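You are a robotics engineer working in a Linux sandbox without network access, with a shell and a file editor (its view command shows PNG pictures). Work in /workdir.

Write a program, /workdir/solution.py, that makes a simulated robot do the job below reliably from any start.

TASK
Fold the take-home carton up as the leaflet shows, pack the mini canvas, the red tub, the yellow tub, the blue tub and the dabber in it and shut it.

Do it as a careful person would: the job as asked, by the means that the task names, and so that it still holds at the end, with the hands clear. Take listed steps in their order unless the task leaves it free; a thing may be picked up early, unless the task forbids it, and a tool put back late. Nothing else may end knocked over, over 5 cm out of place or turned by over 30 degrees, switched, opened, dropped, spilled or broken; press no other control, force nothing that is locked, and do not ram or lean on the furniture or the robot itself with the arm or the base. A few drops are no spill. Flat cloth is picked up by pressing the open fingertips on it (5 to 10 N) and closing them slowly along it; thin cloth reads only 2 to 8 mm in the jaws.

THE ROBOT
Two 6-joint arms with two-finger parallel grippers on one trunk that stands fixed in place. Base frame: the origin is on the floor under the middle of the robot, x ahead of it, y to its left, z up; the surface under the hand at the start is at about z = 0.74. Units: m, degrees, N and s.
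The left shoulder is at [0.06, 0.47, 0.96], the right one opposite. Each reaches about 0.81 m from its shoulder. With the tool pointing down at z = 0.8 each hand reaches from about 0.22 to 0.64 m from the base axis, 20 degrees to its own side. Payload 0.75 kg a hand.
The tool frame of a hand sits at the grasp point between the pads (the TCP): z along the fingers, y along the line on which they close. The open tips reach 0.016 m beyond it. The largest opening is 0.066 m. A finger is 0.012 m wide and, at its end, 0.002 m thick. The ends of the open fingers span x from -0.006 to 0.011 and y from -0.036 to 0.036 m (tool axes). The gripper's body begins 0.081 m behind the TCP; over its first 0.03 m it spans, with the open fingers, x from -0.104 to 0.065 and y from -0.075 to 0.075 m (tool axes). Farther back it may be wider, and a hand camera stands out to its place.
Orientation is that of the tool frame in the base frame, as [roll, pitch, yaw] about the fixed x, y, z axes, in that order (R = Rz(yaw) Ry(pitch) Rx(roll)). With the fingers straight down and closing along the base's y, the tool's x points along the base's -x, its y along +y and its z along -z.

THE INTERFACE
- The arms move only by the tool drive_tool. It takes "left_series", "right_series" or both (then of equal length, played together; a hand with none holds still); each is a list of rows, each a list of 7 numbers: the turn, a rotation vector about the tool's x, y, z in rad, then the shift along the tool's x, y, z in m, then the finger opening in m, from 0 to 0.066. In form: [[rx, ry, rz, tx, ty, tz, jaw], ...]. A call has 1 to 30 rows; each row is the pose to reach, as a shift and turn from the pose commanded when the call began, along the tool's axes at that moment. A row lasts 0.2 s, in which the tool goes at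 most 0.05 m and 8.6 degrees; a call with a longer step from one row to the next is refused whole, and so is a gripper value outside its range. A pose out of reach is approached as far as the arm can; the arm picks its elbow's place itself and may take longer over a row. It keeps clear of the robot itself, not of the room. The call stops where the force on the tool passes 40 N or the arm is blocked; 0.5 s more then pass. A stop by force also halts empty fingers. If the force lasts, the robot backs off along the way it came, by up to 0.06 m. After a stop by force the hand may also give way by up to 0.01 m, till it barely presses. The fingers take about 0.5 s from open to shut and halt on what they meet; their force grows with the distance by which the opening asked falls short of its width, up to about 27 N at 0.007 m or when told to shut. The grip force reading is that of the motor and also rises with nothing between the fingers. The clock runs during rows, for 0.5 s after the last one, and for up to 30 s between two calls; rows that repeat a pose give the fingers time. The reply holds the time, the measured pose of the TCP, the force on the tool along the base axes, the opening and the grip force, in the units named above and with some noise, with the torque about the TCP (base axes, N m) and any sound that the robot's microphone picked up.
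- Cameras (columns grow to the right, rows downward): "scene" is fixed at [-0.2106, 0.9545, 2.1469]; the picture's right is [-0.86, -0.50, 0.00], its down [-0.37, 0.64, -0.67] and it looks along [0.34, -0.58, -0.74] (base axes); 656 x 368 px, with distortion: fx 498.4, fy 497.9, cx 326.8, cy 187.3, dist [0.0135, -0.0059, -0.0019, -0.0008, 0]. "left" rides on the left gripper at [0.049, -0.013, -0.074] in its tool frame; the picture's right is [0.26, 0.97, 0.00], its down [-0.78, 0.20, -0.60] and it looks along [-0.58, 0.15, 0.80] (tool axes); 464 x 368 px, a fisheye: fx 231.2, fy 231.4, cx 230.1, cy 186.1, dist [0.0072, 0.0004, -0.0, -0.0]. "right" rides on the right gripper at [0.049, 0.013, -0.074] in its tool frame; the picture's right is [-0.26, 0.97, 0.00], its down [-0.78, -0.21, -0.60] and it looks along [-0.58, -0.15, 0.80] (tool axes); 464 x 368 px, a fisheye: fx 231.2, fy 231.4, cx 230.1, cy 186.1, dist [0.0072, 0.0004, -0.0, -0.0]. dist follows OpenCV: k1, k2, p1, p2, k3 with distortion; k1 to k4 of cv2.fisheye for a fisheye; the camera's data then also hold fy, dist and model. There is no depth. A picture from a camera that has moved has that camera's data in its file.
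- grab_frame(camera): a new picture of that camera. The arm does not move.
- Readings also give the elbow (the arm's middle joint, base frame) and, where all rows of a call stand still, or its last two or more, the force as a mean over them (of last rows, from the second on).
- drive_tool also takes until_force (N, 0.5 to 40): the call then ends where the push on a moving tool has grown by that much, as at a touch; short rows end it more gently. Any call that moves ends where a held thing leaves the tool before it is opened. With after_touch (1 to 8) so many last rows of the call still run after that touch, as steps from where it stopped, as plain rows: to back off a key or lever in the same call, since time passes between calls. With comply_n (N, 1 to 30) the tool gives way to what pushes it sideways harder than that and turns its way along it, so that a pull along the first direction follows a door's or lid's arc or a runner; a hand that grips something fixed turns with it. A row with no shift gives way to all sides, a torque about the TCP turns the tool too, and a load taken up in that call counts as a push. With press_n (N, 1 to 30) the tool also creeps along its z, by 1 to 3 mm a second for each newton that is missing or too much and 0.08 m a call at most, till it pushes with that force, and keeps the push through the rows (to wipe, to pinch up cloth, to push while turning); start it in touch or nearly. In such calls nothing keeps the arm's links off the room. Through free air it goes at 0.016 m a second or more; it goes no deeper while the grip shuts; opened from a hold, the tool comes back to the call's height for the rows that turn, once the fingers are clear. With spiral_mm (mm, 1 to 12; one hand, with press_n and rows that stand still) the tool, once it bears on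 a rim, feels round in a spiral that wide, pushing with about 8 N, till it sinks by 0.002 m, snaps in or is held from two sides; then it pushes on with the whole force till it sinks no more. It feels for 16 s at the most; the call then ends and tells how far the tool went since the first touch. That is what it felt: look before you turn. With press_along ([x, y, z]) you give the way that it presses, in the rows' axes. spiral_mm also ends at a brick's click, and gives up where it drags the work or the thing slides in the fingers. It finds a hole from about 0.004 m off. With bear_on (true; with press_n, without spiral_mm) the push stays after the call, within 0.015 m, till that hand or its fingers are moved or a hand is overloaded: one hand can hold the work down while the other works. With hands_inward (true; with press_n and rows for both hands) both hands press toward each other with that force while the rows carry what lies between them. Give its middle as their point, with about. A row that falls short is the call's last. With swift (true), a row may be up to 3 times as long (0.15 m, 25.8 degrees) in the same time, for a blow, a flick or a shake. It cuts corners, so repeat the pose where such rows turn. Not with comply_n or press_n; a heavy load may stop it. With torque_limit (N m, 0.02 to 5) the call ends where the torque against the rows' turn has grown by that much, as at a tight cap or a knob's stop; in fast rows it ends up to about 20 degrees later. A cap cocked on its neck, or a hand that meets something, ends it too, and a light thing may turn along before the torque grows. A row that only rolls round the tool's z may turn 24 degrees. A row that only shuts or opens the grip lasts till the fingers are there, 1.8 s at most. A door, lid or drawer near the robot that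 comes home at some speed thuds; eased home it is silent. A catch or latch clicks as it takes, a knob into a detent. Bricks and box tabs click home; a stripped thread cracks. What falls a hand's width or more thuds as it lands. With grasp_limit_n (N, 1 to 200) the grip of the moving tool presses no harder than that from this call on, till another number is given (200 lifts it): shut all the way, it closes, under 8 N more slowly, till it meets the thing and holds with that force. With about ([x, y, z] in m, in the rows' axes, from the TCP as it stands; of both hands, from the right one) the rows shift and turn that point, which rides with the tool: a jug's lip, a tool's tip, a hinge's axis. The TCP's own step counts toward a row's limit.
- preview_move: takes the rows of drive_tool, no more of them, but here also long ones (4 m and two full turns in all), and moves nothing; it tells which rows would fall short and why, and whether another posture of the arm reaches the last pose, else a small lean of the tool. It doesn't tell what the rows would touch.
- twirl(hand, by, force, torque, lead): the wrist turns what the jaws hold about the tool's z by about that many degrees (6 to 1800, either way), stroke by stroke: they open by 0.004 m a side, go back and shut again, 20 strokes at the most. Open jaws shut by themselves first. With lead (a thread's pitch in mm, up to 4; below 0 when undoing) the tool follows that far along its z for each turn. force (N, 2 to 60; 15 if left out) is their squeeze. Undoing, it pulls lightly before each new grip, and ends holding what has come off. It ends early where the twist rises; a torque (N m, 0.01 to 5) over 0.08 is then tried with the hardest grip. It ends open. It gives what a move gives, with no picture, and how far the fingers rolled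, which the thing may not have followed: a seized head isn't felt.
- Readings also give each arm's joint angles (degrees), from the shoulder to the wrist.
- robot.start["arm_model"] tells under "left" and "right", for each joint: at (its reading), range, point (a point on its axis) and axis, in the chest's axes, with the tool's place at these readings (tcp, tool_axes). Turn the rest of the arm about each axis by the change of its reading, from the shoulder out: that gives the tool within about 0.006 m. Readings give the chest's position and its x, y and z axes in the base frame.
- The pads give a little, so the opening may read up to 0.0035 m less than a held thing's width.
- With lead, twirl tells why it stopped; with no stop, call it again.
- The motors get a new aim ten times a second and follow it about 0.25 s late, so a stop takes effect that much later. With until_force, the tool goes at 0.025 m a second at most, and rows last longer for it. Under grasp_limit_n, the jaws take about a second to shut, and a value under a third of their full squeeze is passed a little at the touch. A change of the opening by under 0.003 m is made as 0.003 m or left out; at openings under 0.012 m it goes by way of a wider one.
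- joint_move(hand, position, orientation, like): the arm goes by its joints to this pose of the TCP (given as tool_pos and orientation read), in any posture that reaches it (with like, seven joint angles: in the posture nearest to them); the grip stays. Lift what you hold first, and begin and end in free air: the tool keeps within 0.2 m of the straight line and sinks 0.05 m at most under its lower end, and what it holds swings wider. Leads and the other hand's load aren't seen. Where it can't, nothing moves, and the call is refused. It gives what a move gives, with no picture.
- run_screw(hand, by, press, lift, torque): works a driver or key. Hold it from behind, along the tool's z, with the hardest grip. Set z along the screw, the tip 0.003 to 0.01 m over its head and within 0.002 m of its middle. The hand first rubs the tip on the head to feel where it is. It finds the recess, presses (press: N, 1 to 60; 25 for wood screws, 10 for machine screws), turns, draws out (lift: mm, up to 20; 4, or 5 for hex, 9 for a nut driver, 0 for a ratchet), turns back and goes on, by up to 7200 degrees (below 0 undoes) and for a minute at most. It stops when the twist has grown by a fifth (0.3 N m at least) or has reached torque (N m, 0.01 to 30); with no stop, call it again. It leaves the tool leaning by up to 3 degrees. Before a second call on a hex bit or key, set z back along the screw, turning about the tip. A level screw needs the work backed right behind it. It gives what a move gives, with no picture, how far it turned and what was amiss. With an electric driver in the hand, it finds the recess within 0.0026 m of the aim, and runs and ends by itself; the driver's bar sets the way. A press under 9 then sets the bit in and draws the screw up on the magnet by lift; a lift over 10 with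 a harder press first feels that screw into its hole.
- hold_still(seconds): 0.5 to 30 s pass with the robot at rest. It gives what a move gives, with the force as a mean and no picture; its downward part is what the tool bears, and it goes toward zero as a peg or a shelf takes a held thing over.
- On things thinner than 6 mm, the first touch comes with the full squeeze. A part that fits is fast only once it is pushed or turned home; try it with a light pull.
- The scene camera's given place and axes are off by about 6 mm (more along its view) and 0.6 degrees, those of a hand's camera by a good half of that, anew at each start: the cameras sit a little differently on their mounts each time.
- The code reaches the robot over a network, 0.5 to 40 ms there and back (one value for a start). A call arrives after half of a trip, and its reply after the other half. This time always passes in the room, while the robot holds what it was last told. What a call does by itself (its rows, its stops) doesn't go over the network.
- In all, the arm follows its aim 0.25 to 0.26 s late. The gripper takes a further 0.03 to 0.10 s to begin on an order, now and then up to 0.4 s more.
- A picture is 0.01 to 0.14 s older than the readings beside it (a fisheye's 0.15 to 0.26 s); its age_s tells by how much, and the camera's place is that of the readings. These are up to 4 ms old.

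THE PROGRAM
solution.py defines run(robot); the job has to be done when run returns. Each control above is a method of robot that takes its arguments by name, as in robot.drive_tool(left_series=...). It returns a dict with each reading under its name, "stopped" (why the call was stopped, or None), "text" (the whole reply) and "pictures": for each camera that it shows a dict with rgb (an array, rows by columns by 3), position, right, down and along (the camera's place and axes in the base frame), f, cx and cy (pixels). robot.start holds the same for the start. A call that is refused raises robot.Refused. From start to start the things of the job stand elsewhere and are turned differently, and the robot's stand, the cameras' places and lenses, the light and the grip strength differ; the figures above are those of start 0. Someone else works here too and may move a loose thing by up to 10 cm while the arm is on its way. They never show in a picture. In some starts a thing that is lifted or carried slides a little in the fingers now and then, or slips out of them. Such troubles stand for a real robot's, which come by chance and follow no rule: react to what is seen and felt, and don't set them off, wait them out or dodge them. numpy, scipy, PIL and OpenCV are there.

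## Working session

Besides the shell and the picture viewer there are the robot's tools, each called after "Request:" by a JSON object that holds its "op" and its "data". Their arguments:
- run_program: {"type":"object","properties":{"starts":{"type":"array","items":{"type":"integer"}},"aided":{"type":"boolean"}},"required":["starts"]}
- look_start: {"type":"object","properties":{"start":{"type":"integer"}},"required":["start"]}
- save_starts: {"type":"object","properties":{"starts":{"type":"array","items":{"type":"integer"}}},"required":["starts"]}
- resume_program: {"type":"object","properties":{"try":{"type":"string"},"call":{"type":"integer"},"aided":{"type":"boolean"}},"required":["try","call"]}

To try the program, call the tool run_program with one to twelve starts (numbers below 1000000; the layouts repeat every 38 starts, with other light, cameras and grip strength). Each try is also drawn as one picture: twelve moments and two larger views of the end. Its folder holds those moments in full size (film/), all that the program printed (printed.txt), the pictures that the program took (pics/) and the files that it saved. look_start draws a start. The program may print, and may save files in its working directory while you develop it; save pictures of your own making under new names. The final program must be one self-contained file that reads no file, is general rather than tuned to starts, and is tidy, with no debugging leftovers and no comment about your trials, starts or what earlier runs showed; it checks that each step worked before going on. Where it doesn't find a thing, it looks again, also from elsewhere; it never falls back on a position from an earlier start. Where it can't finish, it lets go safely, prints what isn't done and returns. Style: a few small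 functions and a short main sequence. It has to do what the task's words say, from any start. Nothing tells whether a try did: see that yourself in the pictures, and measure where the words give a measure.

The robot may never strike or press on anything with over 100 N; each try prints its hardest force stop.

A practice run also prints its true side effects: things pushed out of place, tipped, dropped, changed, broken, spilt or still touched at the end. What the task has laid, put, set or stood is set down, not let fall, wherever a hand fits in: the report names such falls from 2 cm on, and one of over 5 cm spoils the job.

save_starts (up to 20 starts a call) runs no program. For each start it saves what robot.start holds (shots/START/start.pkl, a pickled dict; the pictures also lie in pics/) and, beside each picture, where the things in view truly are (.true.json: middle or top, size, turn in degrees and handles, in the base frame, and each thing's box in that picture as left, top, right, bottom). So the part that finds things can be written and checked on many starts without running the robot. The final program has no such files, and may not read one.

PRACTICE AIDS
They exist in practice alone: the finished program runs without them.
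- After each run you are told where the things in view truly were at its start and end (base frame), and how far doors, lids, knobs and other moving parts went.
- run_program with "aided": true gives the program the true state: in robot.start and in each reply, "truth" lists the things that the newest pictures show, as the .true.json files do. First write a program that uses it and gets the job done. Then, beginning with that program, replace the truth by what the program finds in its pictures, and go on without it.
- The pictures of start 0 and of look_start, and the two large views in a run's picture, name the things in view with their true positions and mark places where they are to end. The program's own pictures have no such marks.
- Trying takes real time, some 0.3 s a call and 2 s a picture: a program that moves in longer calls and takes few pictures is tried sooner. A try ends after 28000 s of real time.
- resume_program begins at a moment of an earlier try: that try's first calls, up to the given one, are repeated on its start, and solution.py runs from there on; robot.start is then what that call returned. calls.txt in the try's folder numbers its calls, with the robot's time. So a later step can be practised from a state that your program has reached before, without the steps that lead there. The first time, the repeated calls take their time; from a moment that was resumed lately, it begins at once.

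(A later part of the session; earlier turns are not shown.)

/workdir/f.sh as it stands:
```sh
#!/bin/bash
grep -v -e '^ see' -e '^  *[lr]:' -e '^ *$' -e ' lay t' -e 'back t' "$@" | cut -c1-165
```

```bash
cd /workdir; for s in 8 11 15 18; do echo "=== $s"; ./f.sh runs/030_start$s/log.txt | cut -c1-175 | head -70; done
```

```text
=== 8
 stance sideL left along 190 lean -15 tilt 0 side -1 score 13.9
 stance sideL right along -70 lean 15 tilt 0 side 1 score 14.0
#6 pressed t=5.6 | l [3 195  6] e[4 0 2] F[-10 14 25] gap 0.0/24 | | [0.376, -0.053, 0.742] -5.0 0
#6 pressed t=5.6 | r [9 -95  3] e[10 -20 -1] F[3 -3 22] gap 0.0/24 | | [0.376, -0.053, 0.742] -5.0 0
#8 slid t=6.8 | l [0 198  5] e[2 2 1] F[-14 20 22] gap 0.0/24 | | [0.389, -0.061, 0.742] -2.0 0
#8 slid t=6.8 | r [10 -95  4] e[2 -21 -1] F[-12 -15 24] gap 0.0/24 | | [0.389, -0.061, 0.742] -2.0 0
   !! 9 stopped in row 1 (right hand): the force on the tool passed its limit at 44 N  (hand on the other arm); 
#10 slid t=7.7 | l [-3 197  7] e[0 0 0] F[-7 7 2] gap 0.0/24 | | [0.394, -0.06, 0.742] -2.0 0
#10 slid t=7.7 | r [10 -95  5] e[0 0 0] F[6 7 2] gap 0.5/2 | | [0.394, -0.06, 0.742] -2.0 0
#12 slid t=8.9 | l [-4 201 54] e[3 6 0] F[-3 9 -3] gap 0.0/24 | | [0.394, -0.06, 0.742] -2.0 0
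== mark 12 slid
 stance sideL left along 20 lean 42 tilt 0 side -1 score 11.1
 stance sideL right along -20 lean 0 tilt -7 side 1 score 10.6
 stance sideL left along 20 lean 42 tilt 0 side -1 score 11.0
  holds 9.6 reads [-8. 10. 22.]
SCOOP sideL lean 0 yaw 0 N9 firm 4.9 F7 g2.8 0.1 -0.0 -> 0.2 [0.396, -0.064] -2.0
SCOOP sideL lean 0 yaw 0 N3 firm 7.5 F11 g5.8 6.4 0.1 -> 20.1 [0.398, -0.065] -1.0
== mark 40 scooped
 stance sideL left along 40 lean 30 tilt 0 side -1 score 13.9
 stance sideL right along -60 lean -18 tilt 0 side -1 score 1.0
 stance sideL left along 40 lean 42 tilt 0 side -1 score 13.5
  holds 10.1 reads [-9. 10. 23.]
Traceback (most recent call last):
  File "solution.py", line 500, in run
    try: main(g)
         ~~~~^^^
  File "solution.py", line 855, in main
    side('sideL')
    ~~~~^^^^^^^^^
  File "solution.py", line 853, in side
    if A(n)<74 and A('fear'+n[-1])<20: lay(g,n,'right',[-40,-60],156,(n,[40,20,60,0],91)); need(n,40)
                                                                                           ~~~~^^^^^^
  File "solution.py", line 845, in need
    g.aid(); assert A(n)>lo,(n,A(n)); mark(g,tag or n)
                    ^^^^^^^
AssertionError: ('sideL', np.float64(15.8))
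== mark 56 end
=== 11
 stance sideL left along 190 lean 15 tilt 0 side -1 score 13.7
 stance sideL right along -70 lean 15 tilt 0 side 1 score 13.9
#6 pressed t=5.4 | l [-4 190  4] e[-3 4 1] F[-2 4 19] gap 0.0/26 | | [0.391, -0.121, 0.741] 0.0 0
#6 pressed t=5.4 | r [-4 -77  5] e[-3 -2 1] F[-6 -5 22] gap 0.0/26 | | [0.391, -0.121, 0.741] 0.0 0
#8 slid t=7.5 | l [-7 197  5] e[-8 -7 1] F[5 -9 5] gap 0.0/26 | | [0.403, -0.078, 0.741] 3.0 0
#8 slid t=7.5 | r [-5 -73  5] e[7 -16  1] F[-8 -15 21] gap 0.0/26 | | [0.403, -0.078, 0.741] 3.0 0
#10 slid t=8.3 | l [-3 197  5] e[-2 3 1] F[1 -6 6] gap 0.0/26 | | [0.405, -0.068, 0.742] 3.0 0
#10 slid t=8.3 | r [-7 -71  5] e[7 -5 1] F[-3 -14 20] gap 0.0/25 | | [0.405, -0.068, 0.742] 3.0 0
#12 slid t=9.5 | l [-4 195 52] e[-0 2 -2] F[-2 1 -4] gap 0.0/26 | | [0.404, -0.067, 0.742] 2.0 0
== mark 12 slid
 stance sideL left along 20 lean 42 tilt 0 side -1 score 11.3
 stance sideL right along -20 lean 0 tilt -7 side 1 score 14.5
 stance sideL left along 20 lean 42 tilt 0 side -1 score 11.2
  holds 8.7 reads [-7. 12. 23.]
SCOOP sideL lean 0 yaw 0 N9 firm 7.5 F12 g6.6 7.2 0.1 -> 9.4 [0.409, -0.073] 3.0
SCOOP sideL lean 0 yaw 0 N9 firm 7.5 F9 g5.2 6.5 9.3 -> 26.2 [0.41, -0.074] 3.0
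== mark 37 scooped
 stance sideL left along 40 lean 30 tilt 0 side -1 score 14.0
 stance sideL right along -60 lean -18 tilt 0 side -1 score 3.3
 stance sideL left along 40 lean 42 tilt 0 side -1 score 13.5
  holds 9.0 reads [-8. 11. 20.]
   !! 58 stopped in row 1 (right hand): the force on the tool passed its limit at 40 N ; 
#60 laid t=61.7 | r [-81 -56 69] e[4 -4 2] F[5 4 -3] gap 0.0/25 | sideL=92 fearL=-18 bearL=-18 | [0.393, -0.09, 0.741] 0.0 0
== mark 61 sideL
 stance sideR left along 75 lean -42 tilt 0 side 1 score 6.1
 stance sideL right along -55 lean -8 tilt 0 side 1 score 7.5
 stance sideR left along 75 lean -42 tilt 0 side 1 score 6.1
  holds 10.7 reads [-1.  6. 21.]
#76 rocked t=85.1 | r [-109 -50  79] e[2 -3 2] F[4 5 -3] gap 30.4/0 | sideL=77 sideR=18 | [0.401, -0.097, 0.742] -2.0 0
== mark 76 rocked
 stance sideR left along 40 lean -42 tilt 0 side 1 score 13.6
 stance sideR right along -60 lean 8 tilt 0 side 1 score 7.6
 stance sideR left along 40 lean -42 tilt 0 side 1 score 13.6
  holds 11.0 reads [-8. 12. 23.]
#100 laid t=111.8 | r [97 -62 60] e[-6 -1 -11] F[-4 -2 -3] gap 0.0/25 | sideR=79 fearR=-16 bearR=-16 | [0.408, -0.101, 0.741] -2.0 0
== mark 101 sideR
 stance sideL left along 37.32 lean 30 tilt 0 side -1 score 13.9
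 stance sideL right along -93.3 lean -8 tilt 0 side -1 score 3.6
 stance sideL left along 55.98 lean 30 tilt 0 side -1 score 13.0
  holds 9.4 reads [-6. 10. 21.]
#115 eared t=129.9 | r [-99 -118  74] e[0 -4 5] F[5 4 -2] gap 50.9/0 | sideL=74 fearL=87 sideR=77 | [0.409, -0.102, 0.741] -2.0 0
== mark 116 fearL
 stance sideR left along 55.98 lean -30 tilt 15 side 1 score 12.4
 stance sideR right along -93.3 lean 8 tilt -8 side 1 score 11.4
 stance sideR left along 55.98 lean -30 tilt 15 side 1 score 12.4
  holds 9.9 reads [-8. 12. 23.]
#131 eared t=148.1 | r [93 -110  62] e[-4 2 -2] F[-1 -1 -5] gap 50.2/0 | fearR=80 | [0.413, -0.108, 0.741] -3.0 0
== mark 132 fearR
 stance sideL right along -37.32 lean 0 tilt 0 side -1 score 14.8
 stance sideL left along 93.3 lean 18 tilt -8 side -1 score 3.6
 stance sideL right along -37.32 lean 0 tilt 15 side -1 score 14.2
  holds 9.5 reads [-6. -8. 26.]
   !! 141 left hand out of reach: row 2 (row 2: the arm would meet the robot's body; short by 0.004 m and 0.0 degrees)
#148 eared t=168.3 | l [-98 115 70] e[3 1 4] F[6 -8 -4] gap 50.9/0 | bearL=87 | [0.413, -0.107, 0.741] -3.0 0
== mark 149 bearL
 stance sideL left along 190 lean 15 tilt 0 side -1 score 14.3
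 stance sideL right along -70 lean 15 tilt 0 side -1 score 14.4
#154 pressed t=173.6 | l [-3 191  4] e[-1 4 0] F[-1 3 18] gap 0.0/26 | | [0.412, -0.108, 0.741] -3.0 0
#154 pressed t=173.6 | r [1 -78  4] e[1 -2 1] F[-2 -2 25] gap 0.0/25 | | [0.412, -0.108, 0.741] -3.0 0
#156 slid t=176.0 | l [-23 204  4] e[-1 2 1] F[8 -4 2] gap 0.0/26 | | [0.382, -0.066, 0.741] 0.0 0
#156 slid t=176.0 | r [-3 -77  5] e[20 -18  1] F[1 -11 19] gap 0.0/26 | | [0.382, -0.066, 0.741] 0.0 0
#158 slid t=176.8 | l [-22 204  4] e[-1 3 1] F[-6 8 16] gap 0.0/25 | | [0.38, -0.065, 0.741] 0.0 0
#158 slid t=176.8 | r [-11 -69  5] e[9 -9 1] F[4 -13 19] gap 0.0/26 | | [0.38, -0.065, 0.741] 0.0 0
#160 slid t=178.0 | l [-19 200 56] e[0 -1 3] F[-0 1 -5] gap 0.0/25 | | [0.379, -0.065, 0.742] 0.0 0
 stance sideR right along -37.32 lean 0 tilt 0 side 1 score 14.8
 stance sideR left along 93.3 lean -30 tilt 0 side 1 score 3.9
 stance sideR right along -37.32 lean 0 tilt 0 side 1 score 14.8
  holds 10.9 reads [-3. -4. 26.]
#175 eared t=194.3 | l [98 114 74] e[-1 3 1] F[0 1 -4] gap 51.5/0 | bearR=81 | [0.38, -0.064, 0.741] 0.0 0
== mark 176 bearR
=== 15
 stance sideL left along 190 lean -15 tilt 0 side -1 score 13.9
 stance sideL right along -70 lean 15 tilt 0 side 1 score 13.9
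#6 pressed t=5.4 | l [5 208  5] e[6 12 1] F[1 0 23] gap 0.0/20 | | [0.418, -0.075, 0.742] 2.0 0
#6 pressed t=5.4 | r [5 -82  5] e[5 -7 1] F[-7 -15 20] gap 0.0/19 | | [0.418, -0.075, 0.742] 2.0 0
#8 slid t=6.5 | l [5 209  5] e[16 11 1] F[10 -6 6] gap 0.0/19 | | [0.412, -0.062, 0.742] 2.0 0
#8 slid t=6.5 | r [-13 -78  5] e[7 -6 1] F[5 -3 7] gap 0.0/19 | | [0.412, -0.062, 0.742] 2.0 0
#10 slid t=7.3 | l [6 208  5] e[10 14 1] F[9 3 8] gap 0.0/20 | | [0.408, -0.059, 0.742] 3.0 0
#10 slid t=7.3 | r [-11 -82  8] e[7 -7 4] F[-5 -14 15] gap 0.0/18 | | [0.408, -0.059, 0.742] 3.0 0
#12 slid t=8.7 | l [3 204 50] e[6 10 -4] F[4 1 -7] gap 0.0/20 | | [0.406, -0.059, 0.742] 3.0 0
== mark 12 slid
 stance sideL left along 20 lean 42 tilt 0 side -1 score 11.1
 stance sideL right along -20 lean 0 tilt -7 side 1 score 14.6
 stance sideL left along 20 lean 42 tilt 0 side -1 score 11.0
  holds 11.0 reads [-7.  9. 23.]
SCOOP sideL lean 0 yaw 0 N9 firm 7.5 F12 g7.4 7.2 -0.0 -> 4.4 [0.409, -0.064] 3.0
SCOOP sideL lean 0 yaw 0 N3 firm 4.9 F7 g4.4 4.9 4.1 -> 19.3 [0.41, -0.064] 3.0
== mark 41 scooped
 stance sideL left along 40 lean 30 tilt 0 side -1 score 14.0
 stance sideL right along -60 lean -18 tilt 0 side -1 score 3.3
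 stance sideL left along 40 lean 42 tilt 0 side -1 score 13.5
  holds 10.8 reads [-4.  8. 22.]
#64 laid t=62.0 | r [-102 -51  74] e[1 1 3] F[7 5 -4] gap 0.0/19 | sideL=74 fearL=-11 bearL=-11 | [0.405, -0.074, 0.741] 3.0 0
#73 laid t=70.3 | r [-112 -54  74] e[1 1 3] F[5 6 -2] gap 0.0/19 | sideL=81 fearL=-31 bearL=-31 | [0.405, -0.074, 0.741] 3.0 0
== mark 74 sideL
 stance sideR left along 75 lean -42 tilt 0 side 1 score 9.1
 stance sideL right along -55 lean -18 tilt 0 side -1 score 3.6
 stance sideR left along 75 lean -42 tilt 0 side 1 score 9.1
  holds 13.6 reads [-5.  5. 25.]
#89 rocked t=89.9 | r [-103 -54  80] e[1 -1 2] F[3 2 -4] gap 30.2/0 | fearL=-28 sideR=18 | [0.406, -0.072, 0.742] 2.0 0
== mark 89 rocked
 stance sideR left along 40 lean -30 tilt 0 side 1 score 13.9
 stance sideR right along -60 lean 18 tilt -10 side 1 score 1.7
 stance sideR left along 40 lean -42 tilt 0 side 1 score 13.5
  holds 13.3 reads [-3.  7. 25.]
#112 laid t=113.5 | r [96 -61 69] e[-2 2 -1] F[-9 -3 1] gap 0.0/12 | sideR=75 fearR=-6 bearR=-6 | [0.418, -0.074, 0.741] 5.0 0
#121 laid t=122.5 | r [97 -64 69] e[-2 1 -1] F[-12 -5  2] gap 0.0/12 | sideR=81 fearR=-13 bearR=-13 | [0.426, -0.071, 0.741] 9.0 0
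== mark 122 sideR
 stance sideL left along 37.32 lean 30 tilt 0 side -1 score 13.6
 stance sideL right along -93.3 lean -42 tilt -15 side -1 score 8.3
 stance sideL left along 37.32 lean 30 tilt 0 side -1 score 13.6
  holds 11.8 reads [-5.  7. 25.]
#138 eared t=141.8 | r [-94 -105  69] e[-1 4 2] F[5 2 -5] gap 51.6/0 | fearL=88 sideR=80 | [0.426, -0.073, 0.741] 9.0 0
== mark 139 fearL
 stance sideR left along 55.98 lean -30 tilt 0 side 1 score 13.0
 stance sideR right along -93.3 lean 18 tilt 0 side 1 score 0.2
 stance sideR left along 55.98 lean -30 tilt 0 side 1 score 13.0
  holds 9.9 reads [-5.  8. 23.]
#154 eared t=160.1 | r [92 -108  70] e[-2 1 -0] F[0 1 -5] gap 51.6/0 | fearR=83 | [0.428, -0.076, 0.741] 9.0 0
== mark 155 fearR
 stance sideL right along -37.32 lean 0 tilt 0 side -1 score 14.8
 stance sideL left along 93.3 lean 18 tilt -8 side -1 score -1.1
 stance sideL right along -37.32 lean -15 tilt 0 side -1 score 14.2
  holds 10.5 reads [-6. -6. 25.]
   !! 164 left hand out of reach: row 2 (row 2: the arm would meet the robot's body; short by 0.009 m and 0.0 degrees)
#171 eared t=179.2 | l [-91 115 76] e[4 2 11] F[4 -8 -4] gap 51.6/0 | bearL=88 | [0.428, -0.074, 0.741] 9.0 0
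== mark 172 bearL
 stance sideL left along 190 lean 15 tilt 0 side -1 score 14.2
 stance sideL right along -70 lean 15 tilt 0 side -1 score 14.3
#177 pressed t=184.5 | l [-5 197  4] e[-4 12 0] F[1 -1 4] gap 0.0/20 | | [0.428, -0.074, 0.741] 9.0 0
#177 pressed t=184.5 | r [-2 -77  4] e[-1 -2 0] F[-2 -2 20] gap 0.0/0 | | [0.428, -0.074, 0.741] 9.0 0
#179 slid t=186.9 | l [-14 199  9] e[-2 9 5] F[6 -6 -5] gap 0.0/19 | | [0.374, -0.054, 0.741] 1.0 0
#179 slid t=186.9 | r [-8 -75  4] e[8 -4 -0] F[8 4 5] gap 0.0/0 | | [0.374, -0.054, 0.741] 1.0 0
#181 slid t=187.6 | l [-8 191  5] e[0 2 1] F[-6 7 9] gap 0.0/19 | | [0.368, -0.053, 0.742] 0.0 0
#181 slid t=187.6 | r [-15 -72  4] e[-6 1 0] F[3 1 5] gap 0.0/0 | | [0.368, -0.053, 0.742] 0.0 0
#183 slid t=188.8 | l [-4 193 70] e[5 3 17] F[0 1 -4] gap 0.0/20 | | [0.368, -0.054, 0.742] 0.0 0
 stance sideR right along -37.32 lean 0 tilt 0 side 1 score 14.8
 stance sideR left along 93.3 lean -30 tilt -8 side 1 score 5.8
 stance sideR right along -37.32 lean 0 tilt 0 side 1 score 14.8
  holds 11.2 reads [-5. -5. 25.]
#199 eared t=205.6 | l [95 112 79] e[0 3 13] F[0 -0 -6] gap 51.3/0 | sideR=77 bearR=82 | [0.368, -0.054, 0.741] 0.0 0
=== 18
 stance sideL left along 190 lean -15 tilt 0 side -1 score 14.0
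 stance sideL right along -70 lean 15 tilt 0 side 1 score 13.9
#6 pressed t=5.7 | l [2 206 -2] e[2 11 -6] F[3 -1 14] gap 0.0/25 | | [0.378, -0.072, 0.741] 6.0 0
#6 pressed t=5.7 | r [3 -81  6] e[3 -7 2] F[-10 -16 21] gap 0.0/26 | | [0.378, -0.072, 0.741] 6.0 0
#8 slid t=7.0 | l [4 207 -2] e[-2 14 -6] F[-13 15 18] gap 0.0/25 | | [0.395, -0.057, 0.742] 2.0 0
#8 slid t=7.0 | r [-3 -81  4] e[0 -3 0] F[-10 -17 19] gap 0.0/25 | | [0.395, -0.057, 0.742] 2.0 0
#10 slid t=7.8 | l [5 207 -2] e[5 15 -6] F[-3 9 5] gap 0.0/25 | | [0.401, -0.056, 0.742] 2.0 0
#10 slid t=7.8 | r [-2 -81  7] e[7 -2 3] F[-10 -19 20] gap 0.0/26 | | [0.401, -0.056, 0.742] 2.0 0
#12 slid t=9.0 | l [3 204 45] e[4 12 -9] F[-0 8 -8] gap 0.0/25 | | [0.402, -0.056, 0.742] 2.0 0
== mark 12 slid
 stance sideL left along 20 lean 30 tilt 0 side -1 score 11.3
 stance sideL right along -60 lean 0 tilt -7 side 1 score 12.6
 stance sideL left along 20 lean 30 tilt 0 side -1 score 11.3
  holds 10.5 reads [-7. 11. 23.]
SCOOP sideL lean 0 yaw 0 N3 firm 7.5 F11 g7.6 0.0 0.1 -> 0.2 [0.406, -0.06] 3.0
SCOOP sideL lean 0 yaw 0 N9 firm 7.5 F12 g7.6 7.3 0.2 -> 5.0 [0.408, -0.061] 4.0
SCOOP sideL lean 0 yaw 0 N3 firm 7.5 F9 g5.9 6.4 5.1 -> 21.9 [0.408, -0.061] 4.0
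== mark 49 scooped
 stance sideL left along 40 lean 30 tilt 0 side -1 score 13.9
 stance sideL right along -60 lean -18 tilt 0 side -1 score 3.3
 stance sideL left along 40 lean 42 tilt 0 side -1 score 13.3
  holds 10.2 reads [-8.  9. 22.]
   !! 71 stopped in row 4 (right hand): the force on the tool passed its limit at 40 N ; 
   !! 72 stopped in row 5 (left hand): the force on the tool passed its limit at 40 N ; 
#73 laid t=73.2 | r [-85 -56 64] e[0 0 0] F[-5 -4 2] gap 0.0/26 | sideL=74 fearL=-8 bearL=-8 | [0.394, -0.073, 0.742] 3.0 0
#82 laid t=81.9 | r [-103 -52  69] e[8 -3 -2] F[5 4 -4] gap 0.0/25 | sideL=80 fearL=-19 bearL=-19 | [0.393, -0.079, 0.741] 3.0 0
== mark 83 sideL
 stance sideR left along 75 lean -42 tilt 0 side 1 score 10.2
 stance sideL right along -55 lean -8 tilt 0 side -1 score 2.3
 stance sideR left along 75 lean -42 tilt 0 side 1 score 10.2
  holds 13.5 reads [-9.  8. 24.]
#97 rocked t=101.4 | r [-107 -53  74] e[3 -4 -3] F[1 -1 -4] gap 30.2/0 | sideR=18 | [0.402, -0.082, 0.742] 2.0 0
== mark 97 rocked
 stance sideR left along 40 lean -30 tilt 0 side 1 score 13.9
 stance sideR right along -60 lean 18 tilt -10 side 1 score 1.6
 stance sideR left along 40 lean -42 tilt 0 side 1 score 13.6
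  holds 14.8 reads [-8.  9. 26.]
#120 laid t=125.9 | r [99 -66 55] e[1 -2 -16] F[-4 -2 -2] gap 0.0/22 | sideR=76 fearR=-5 bearR=-6 | [0.413, -0.082, 0.741] 5.0 0
#129 laid t=134.8 | r [93 -63 51] e[-5  2 -19] F[-2 -0 -2] gap 0.0/22 | sideR=91 fearR=-9 bearR=-9 | [0.422, -0.078, 0.741] 9.0 0
== mark 130 sideR
 stance sideL left along 37.32 lean 30 tilt 0 side -1 score 13.8
 stance sideL right along -93.3 lean -42 tilt -15 side -1 score 8.5
 stance sideL left along 37.32 lean 30 tilt 0 side -1 score 13.8
  holds 14.1 reads [-6.  6. 25.]
#145 eared t=153.0 | r [-93 -107  66] e[1 1 -0] F[5 2 -6] gap 51.9/0 | sideL=77 fearL=82 sideR=79 | [0.422, -0.08, 0.741] 9.0 0
== mark 146 fearL
 stance sideR left along 55.98 lean -30 tilt 0 side 1 score 13.0
 stance sideR right along -93.3 lean 18 tilt 0 side 1 score 2.9
 stance sideR left along 55.98 lean -30 tilt 0 side 1 score 13.0
  holds 10.0 reads [-8.  9. 23.]
#160 eared t=170.6 | r [95 -108  63] e[2 1 -4] F[0 -1 -4] gap 51.6/0 | fearR=81 | [0.423, -0.081, 0.741] 9.0 0
== mark 161 fearR
 stance sideL right along -37.32 lean 0 tilt 0 side -1 score 14.7
 stance sideL left along 93.3 lean 8 tilt -8 side -1 score -1.9
 stance sideL right along -37.32 lean -15 tilt 15 side -1 score 11.8
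  holds 10.0 reads [-8. -8. 24.]
#175 eared t=188.6 | l [-101 121  67] e[-2 3 1] F[4 -10 -4] gap 50.2/0 | sideL=74 bearL=81 | [0.423, -0.079, 0.741] 9.0 0
== mark 176 bearL
 stance sideL left along 190 lean -15 tilt 0 side -1 score 14.3
 stance sideL right along -70 lean 15 tilt 0 side -1 score 14.2
#181 pressed t=194.1 | l [-1 200  4] e[-1 5 -1] F[-5 10 21] gap 0.0/26 | | [0.422, -0.08, 0.741] 9.0 0
#181 pressed t=194.1 | r [3 -78  4] e[4 -3 1] F[-4 -3 24] gap 0.0/26 | | [0.422, -0.08, 0.741] 9.0 0
#183 slid t=196.5 | l [-6 201  4] e[2 -1 0] F[6 -9 4] gap 0.0/26 | | [0.379, -0.057, 0.741] 3.0 0
#183 slid t=196.5 | r [-8 -74  4] e[15 -7 0] F[7 2 9] gap 0.0/26 | | [0.379, -0.057, 0.741] 3.0 0
#185 slid t=197.3 | l [-8 200  4] e[-4 1 0] F[-1 2 6] gap 0.0/26 | | [0.37, -0.054, 0.741] 2.0 0
#185 slid t=197.3 | r [-15 -70  4] e[-2 0 1] F[6 1 6] gap 0.0/26 | | [0.37, -0.054, 0.741] 2.0 0
#187 slid t=198.6 | l [-2 198 56] e[0 -1 2] F[-1 1 -5] gap 0.0/26 | | [0.369, -0.054, 0.742] 2.0 0
 stance sideR right along -37.32 lean 0 tilt 0 side 1 score 14.8
 stance sideR left along 93.3 lean -30 tilt -8 side -1 score 7.6
 stance sideR right along -37.32 lean 0 tilt 0 side 1 score 14.8
```

```bash
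cd /workdir; for s in 11 15 18; do echo "=== $s"; ./f.sh runs/030_start$s/log.txt | sed -n '/mark .* bearR/,$p' | grep -v stance| cut -c1-165 | head -60; done
```

```text
=== 11
== mark 176 bearR
  holds 15.1 reads [-4.  8. 26.]
#191 push t=210.2 | r [53 -182  8] e[-2 2 2] F[9 2 1] gap 62.1/1 | hold 30 | | [0.381, -0.068, 0.741] 0.0 0
#193 lift t=213.2 | r [45 -158  60] e[-11  4 -2] F[-1 -1 -5] gap 61.8/0 | hold 29 | | [0.381, -0.068, 0.741] 0.0 0
#195 t=214.2 | r [70 -176  52] e[-1 -0 -2] F[-9 -5 3] gap 61.8/0 | hold 32 | | [0.381, -0.068, 0.741] 0.0 0
#196 lipped t=214.2 | r [70 -176  52] e[-1 -0 -2] F[-9 -5 3] gap 61.8/0 | | [0.381, -0.068, 0.741] 0.0 0
#202 push t=218.7 | r [59 -185  5] e[-1 -1 -0] F[8 0 -3] gap 63.0/4 | hold 24 | | [0.381, -0.068, 0.741] -1.0 0
#204 lift t=221.8 | r [44 -157  61] e[-13  3 -1] F[1 -1 -5] gap 61.8/0 | hold 24 | | [0.382, -0.068, 0.741] -1.0 0
#206 t=222.8 | r [73 -174  56] e[-0 0 2] F[-9 -4 2] gap 61.8/0 | hold 23 | | [0.382, -0.068, 0.741] -1.0 0
#207 lipped t=222.8 | r [73 -174  55] e[-0 0 2] F[-9 -4 2] gap 61.8/0 | | [0.382, -0.068, 0.741] -1.0 0
#214 push t=228.1 | r [56 -187  5] e[-0 -2 -1] F[5 -2 -2] gap 63.0/4 | hold 24 | | [0.382, -0.068, 0.741] -1.0 0
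#216 lift t=231.1 | r [45 -155  61] e[-14  4 -2] F[-1 -2 -5] gap 61.8/0 | hold 23 | front=4 | [0.382, -0.069, 0.741] -2.0 0
#218 t=232.1 | r [72 -172  52] e[-2 0 -2] F[-9 -5 1] gap 61.8/0 | hold 23 | | [0.382, -0.069, 0.741] -2.0 0
#219 lipped t=232.1 | r [72 -173  52] e[-2 0 -2] F[-9 -5 1] gap 61.8/0 | | [0.382, -0.069, 0.741] -2.0 0
#226 push t=237.4 | r [56 -185  7] e[-2 -1 -1] F[10 1 -2] gap 63.0/5 | hold 27 | | [0.383, -0.069, 0.741] -3.0 0
#228 lift t=240.4 | r [44 -150  62] e[-16  5 -1] F[-1 -2 -5] gap 61.8/0 | hold 25 | front=7 | [0.383, -0.069, 0.741] -4.0 0
#230 t=241.4 | r [75 -170  56] e[-1 0 1] F[-9 -4 2] gap 61.8/0 | hold 22 | | [0.383, -0.069, 0.741] -4.0 0
#231 lipped t=241.4 | r [75 -169  56] e[-1 0 1] F[-9 -4 2] gap 61.8/0 | | [0.383, -0.069, 0.741] -4.0 0
== mark 232 lip
  holds 14.2 reads [-3.  4. 26.]
#243 over t=256.3 | r [-2 -183  41] e[3 -9 -3] F[-1 -4 -6] gap 0.0/18 | hold 27 | front=25 top=6 inner=6 | [0.383, -0.067, 0.741] -4.0 0
#245 over t=257.5 | r [-8 -123  76] e[-3 3 -0] F[-6 -6 4] gap 0.0/18 | hold 26 | front=66 top=13 fearR=82 | [0.383, -0.067, 0.741] -4.0 0
#247 over t=258.5 | r [-8 -107  57] e[-4 6 0] F[1 0 4] gap 43.8/0 | hold 26 | front=91 top=11 fearL=92 fearR=92 | [0.383, -0.067, 0.741] -4.0 0
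#249 over t=259.5 | r [-2 -94 60] e[3 -3 -2] F[-6 -8 5] gap 42.6/0 | hold 26 | front=96 top=15 inner=7 fearL=110 sideR=74 fearR=113 | [0.383, -0.067, 0.741] -4.0 0
#251 over t=261.2 | r [-2 -82 56] e[3 -1 2] F[-0 -6 -2] gap 50.9/0 | hold 27 | front=103 top=22 inner=12 sideL=70 fearL=143 sideR=71 fearR=148 | [0.383, -0.067, 0.74
#253 over t=263.1 | r [-4 -74 47] e[1 3 3] F[-3 -6 10] gap 45.8/2 | hold 26 | top=50 fearL=146 sideR=68 fearR=146 | [0.383, -0.067, 0.741] -4.0 0
#255 over t=264.6 | r [-3 -71 53] e[1 9 19] F[-12 -16 33] gap 35.2/0 | hold 26 | front=105 inner=13 fearL=148 fearR=149 | [0.383, -0.067, 0.741] -4.0 0
   !! 256 stopped in row 2 (right hand): the force on the tool passed its limit at 45 N ; 
#257 over t=265.6 | r [-4 -67 54] e[0 0 0] F[5 4 3] gap 27.5/0 | hold 5 | top=53 | [0.383, -0.067, 0.741] -4.0 0
#260 rolled t=267.1 | r [-5 -94 81] e[-1 -1 2] F[0 1 -4] gap 30.4/0 | | [0.383, -0.067, 0.741] -4.0 0
== mark 261 front
   !! 264 right hand out of reach: row 2 (row 2: joint 2 at its end (1 is at the shoulder); short by 0.01 m and 0.0 degrees)
  holds 20.0 reads [3. 4. 2.]
SCOOP wingR lean 0 yaw 6 N9 firm 7.5 F14 g2.7 0.8 -0.0 -> 0.4 [0.362, 0.099] -7.0
SCOOP wingR lean 0 yaw 0 N9 firm 7.5 F14 g4.8 0.4 0.1 -> 0.4 [0.314, 0.104] -3.0
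SCOOP wingR lean 0 yaw 0 N3 firm 4.9 F10 g3.6 0.1 0.2 -> -0.3 [0.285, 0.107] 2.0
SCOOP wingR lean 0 yaw 0 N9 firm 7.5 F14 g3.4 0.0 -0.6 -> -0.1 [0.296, 0.091] 16.0
SCOOP wingR lean 0 yaw 6 N3 firm 7.5 F13 g5.8 0.2 -0.1 -> 0.0 [0.305, 0.087] 28.0
SCOOP wingR lean 0 yaw 6 N3 firm 4.9 F7 g5.0 0.0 -0.3 -> -0.1 [0.309, 0.083] 32.0
   !! 336 left hand out of reach: row 1 (row 1: the arm would meet the robot's body; short by 0.007 m and 1.0 degrees)
SCOOP wingR lean 0 yaw 6 N3 firm 7.5 F14 g3.4 0.1 0.1 -> -0.1 [0.311, 0.081] 37.0
SCOOP wingR lean 0 yaw 0 N9 firm 4.9 F12 g0.2 0.1 -0.1 -> -0.0 [0.312, 0.082] 37.0
Traceback (most recent call last):
  File "solution.py", line 500, in run
    try: main(g)
         ~~~~^^^
  File "solution.py", line 867, in main
    if A(n)<13: scoop(g,n,'left',*(([0,-30,30],(n,[0,-20,20],135)) if n=='flap' else ([215,235],(n,[195,175,155],110)))); need(n,10,'scooped'+n)
                                                                                                                          ~~~~^^^^^^^^^^^^^^^^^^
  File "solution.py", line 845, in need
    g.aid(); assert A(n)>lo,(n,A(n)); mark(g,tag or n)
                    ^^^^^^^
AssertionError: ('wingR', np.float64(-0.1))
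== mark 350 end
=== 15
== mark 200 bearR
  holds 18.0 reads [-4.  5. 27.]
#214 push t=220.8 | r [50 -180  8] e[-6 4 3] F[9 3 -2] gap 62.1/1 | hold 29 | | [0.368, -0.054, 0.741] 0.0 0
#216 lift t=223.7 | r [43 -157  61] e[-12  5 -1] F[-0 -1 -4] gap 61.8/0 | hold 28 | | [0.368, -0.054, 0.741] 0.0 0
#218 t=224.7 | r [70 -177  53] e[-1 -1 -1] F[-7 -4 2] gap 61.8/0 | hold 27 | | [0.368, -0.054, 0.741] 0.0 0
#219 lipped t=224.7 | r [70 -178  52] e[-1 -1 -1] F[-7 -4 2] gap 61.8/0 | | [0.368, -0.054, 0.741] 0.0 0
#226 push t=229.8 | r [56 -186  5] e[-0 -0 -0] F[9 2 -1] gap 63.2/3 | hold 27 | | [0.368, -0.054, 0.741] 0.0 0
#228 lift t=232.8 | r [44 -157  61] e[-13  4 -2] F[0 -1 -4] gap 61.8/0 | hold 25 | | [0.369, -0.054, 0.741] -1.0 0
#230 t=233.8 | r [72 -176  52] e[-1 -2 -1] F[-8 -5 1] gap 61.8/0 | hold 25 | | [0.369, -0.054, 0.741] -1.0 0
#231 lipped t=233.8 | r [73 -177  52] e[-1 -2 -1] F[-8 -5 1] gap 61.8/0 | | [0.369, -0.054, 0.741] -1.0 0
#238 push t=239.3 | r [47 -177  8] e[-9 8 2] F[3 2 -0] gap 61.8/0 | hold 26 | | [0.369, -0.054, 0.741] -1.0 0
#240 lift t=242.2 | r [42 -157  62] e[-14  5 -1] F[-1 -1 -5] gap 61.8/0 | hold 26 | | [0.369, -0.054, 0.741] -1.0 0
#242 t=243.2 | r [70 -176  54] e[-1 -1 -0] F[-9 -4 2] gap 61.8/0 | hold 26 | | [0.369, -0.054, 0.741] -1.0 0
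#243 lipped t=243.2 | r [69 -177  53] e[-1 -1 -0] F[-9 -4 2] gap 61.8/0 | | [0.369, -0.054, 0.741] -1.0 0
#250 push t=248.3 | r [56 -187  4] e[0 -2 -1] F[12 2 -2] gap 63.2/3 | hold 26 | | [0.369, -0.054, 0.741] -1.0 0
#252 lift t=251.3 | r [41 -159  61] e[-14  3 -2] F[0 -1 -4] gap 61.8/0 | hold 25 | | [0.369, -0.054, 0.741] -1.0 0
#254 t=252.5 | r [70 -178  51] e[-1 -2 -2] F[-8 -4 2] gap 61.8/0 | hold 27 | | [0.369, -0.054, 0.741] -1.0 0
#255 lipped t=252.5 | r [71 -178  51] e[-1 -2 -2] F[-8 -4 2] gap 61.8/0 | | [0.369, -0.054, 0.741] -1.0 0
Traceback (most recent call last):
  File "solution.py", line 500, in run
    try: main(g)
         ~~~~^^^
  File "solution.py", line 863, in main
    if A('front')<5: lift_lip(g,'right',OPT.get('side','sideR')); need('front',4,'lip')
                                                                  ~~~~^^^^^^^^^^^^^^^^^
  File "solution.py", line 845, in need
    g.aid(); assert A(n)>lo,(n,A(n)); mark(g,tag or n)
                    ^^^^^^^
AssertionError: ('front', np.float64(0.1))
== mark 256 end
=== 18
== mark 203 bearR
  holds 11.2 reads [-6. 12. 22.]
#217 push t=231.9 | r [55 -185  5] e[-1 -1 -1] F[7 -1 -1] gap 62.9/3 | hold 20 | | [0.371, -0.058, 0.741] 2.0 0
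#219 lift t=235.0 | r [51 -155  60] e[-7 5 -3] F[0 0 -5] gap 62.1/0 | hold 20 | | [0.371, -0.058, 0.741] 1.0 0
#221 t=236.2 | r [75 -172  50] e[2 1 -4] F[-8 -4 1] gap 62.1/0 | hold 25 | | [0.372, -0.058, 0.741] 1.0 0
#222 lipped t=236.2 | r [76 -172  50] e[2 1 -4] F[-8 -4 1] gap 62.1/0 | | [0.372, -0.058, 0.741] 1.0 0
#229 push t=241.5 | r [55 -184  5] e[-4 -1 -2] F[10 2 -3] gap 62.9/4 | hold 21 | | [0.373, -0.059, 0.741] 0.0 0
#231 lift t=244.5 | r [48 -154  59] e[-10  5 -5] F[1 -1 -6] gap 62.1/0 | hold 20 | | [0.373, -0.059, 0.741] 0.0 0
#233 t=245.5 | r [75 -173  49] e[2 -0 -6] F[-8 -5 1] gap 62.1/0 | hold 22 | | [0.373, -0.059, 0.741] 0.0 0
#234 lipped t=245.5 | r [77 -172  50] e[2 -0 -6] F[-8 -5 1] gap 62.1/0 | | [0.373, -0.059, 0.741] 0.0 0
#241 push t=251.0 | r [47 -182  7] e[-8 3 0] F[3 -1 4] gap 62.1/1 | hold 19 | | [0.373, -0.059, 0.741] 0.0 0
#243 lift t=254.0 | r [47 -155  60] e[-11  5 -4] F[-0 -0 -5] gap 62.1/0 | hold 18 | | [0.373, -0.059, 0.741] -1.0 0
#245 t=255.1 | r [74 -173  51] e[1 1 -4] F[-9 -4 1] gap 62.1/0 | hold 20 | | [0.373, -0.059, 0.741] -1.0 0
#246 lipped t=255.1 | r [73 -173  51] e[1 1 -4] F[-9 -4 1] gap 62.1/0 | | [0.373, -0.059, 0.741] -1.0 0
#253 push t=260.5 | r [49 -180  6] e[-7 5 0] F[6 1 3] gap 62.1/1 | hold 25 | | [0.373, -0.059, 0.741] -1.0 0
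#255 lift t=263.5 | r [42 -157  58] e[-14  5 -5] F[0 -0 -5] gap 62.1/0 | hold 23 | | [0.373, -0.059, 0.741] -1.0 0
#257 t=264.5 | r [72 -175  51] e[0 -1 -3] F[-8 -4 0] gap 62.1/0 | hold 20 | | [0.373, -0.06, 0.741] -1.0 0
#258 lipped t=264.5 | r [72 -176  51] e[0 -1 -3] F[-8 -4 0] gap 62.1/0 | | [0.373, -0.06, 0.741] -1.0 0
Traceback (most recent call last):
  File "solution.py", line 500, in run
    try: main(g)
         ~~~~^^^
  File "solution.py", line 863, in main
    if A('front')<5: lift_lip(g,'right',OPT.get('side','sideR')); need('front',4,'lip')
                                                                  ~~~~^^^^^^^^^^^^^^^^^
  File "solution.py", line 845, in need
    g.aid(); assert A(n)>lo,(n,A(n)); mark(g,tag or n)
                    ^^^^^^^
AssertionError: ('front', np.float64(0.0))
== mark 259 end
```

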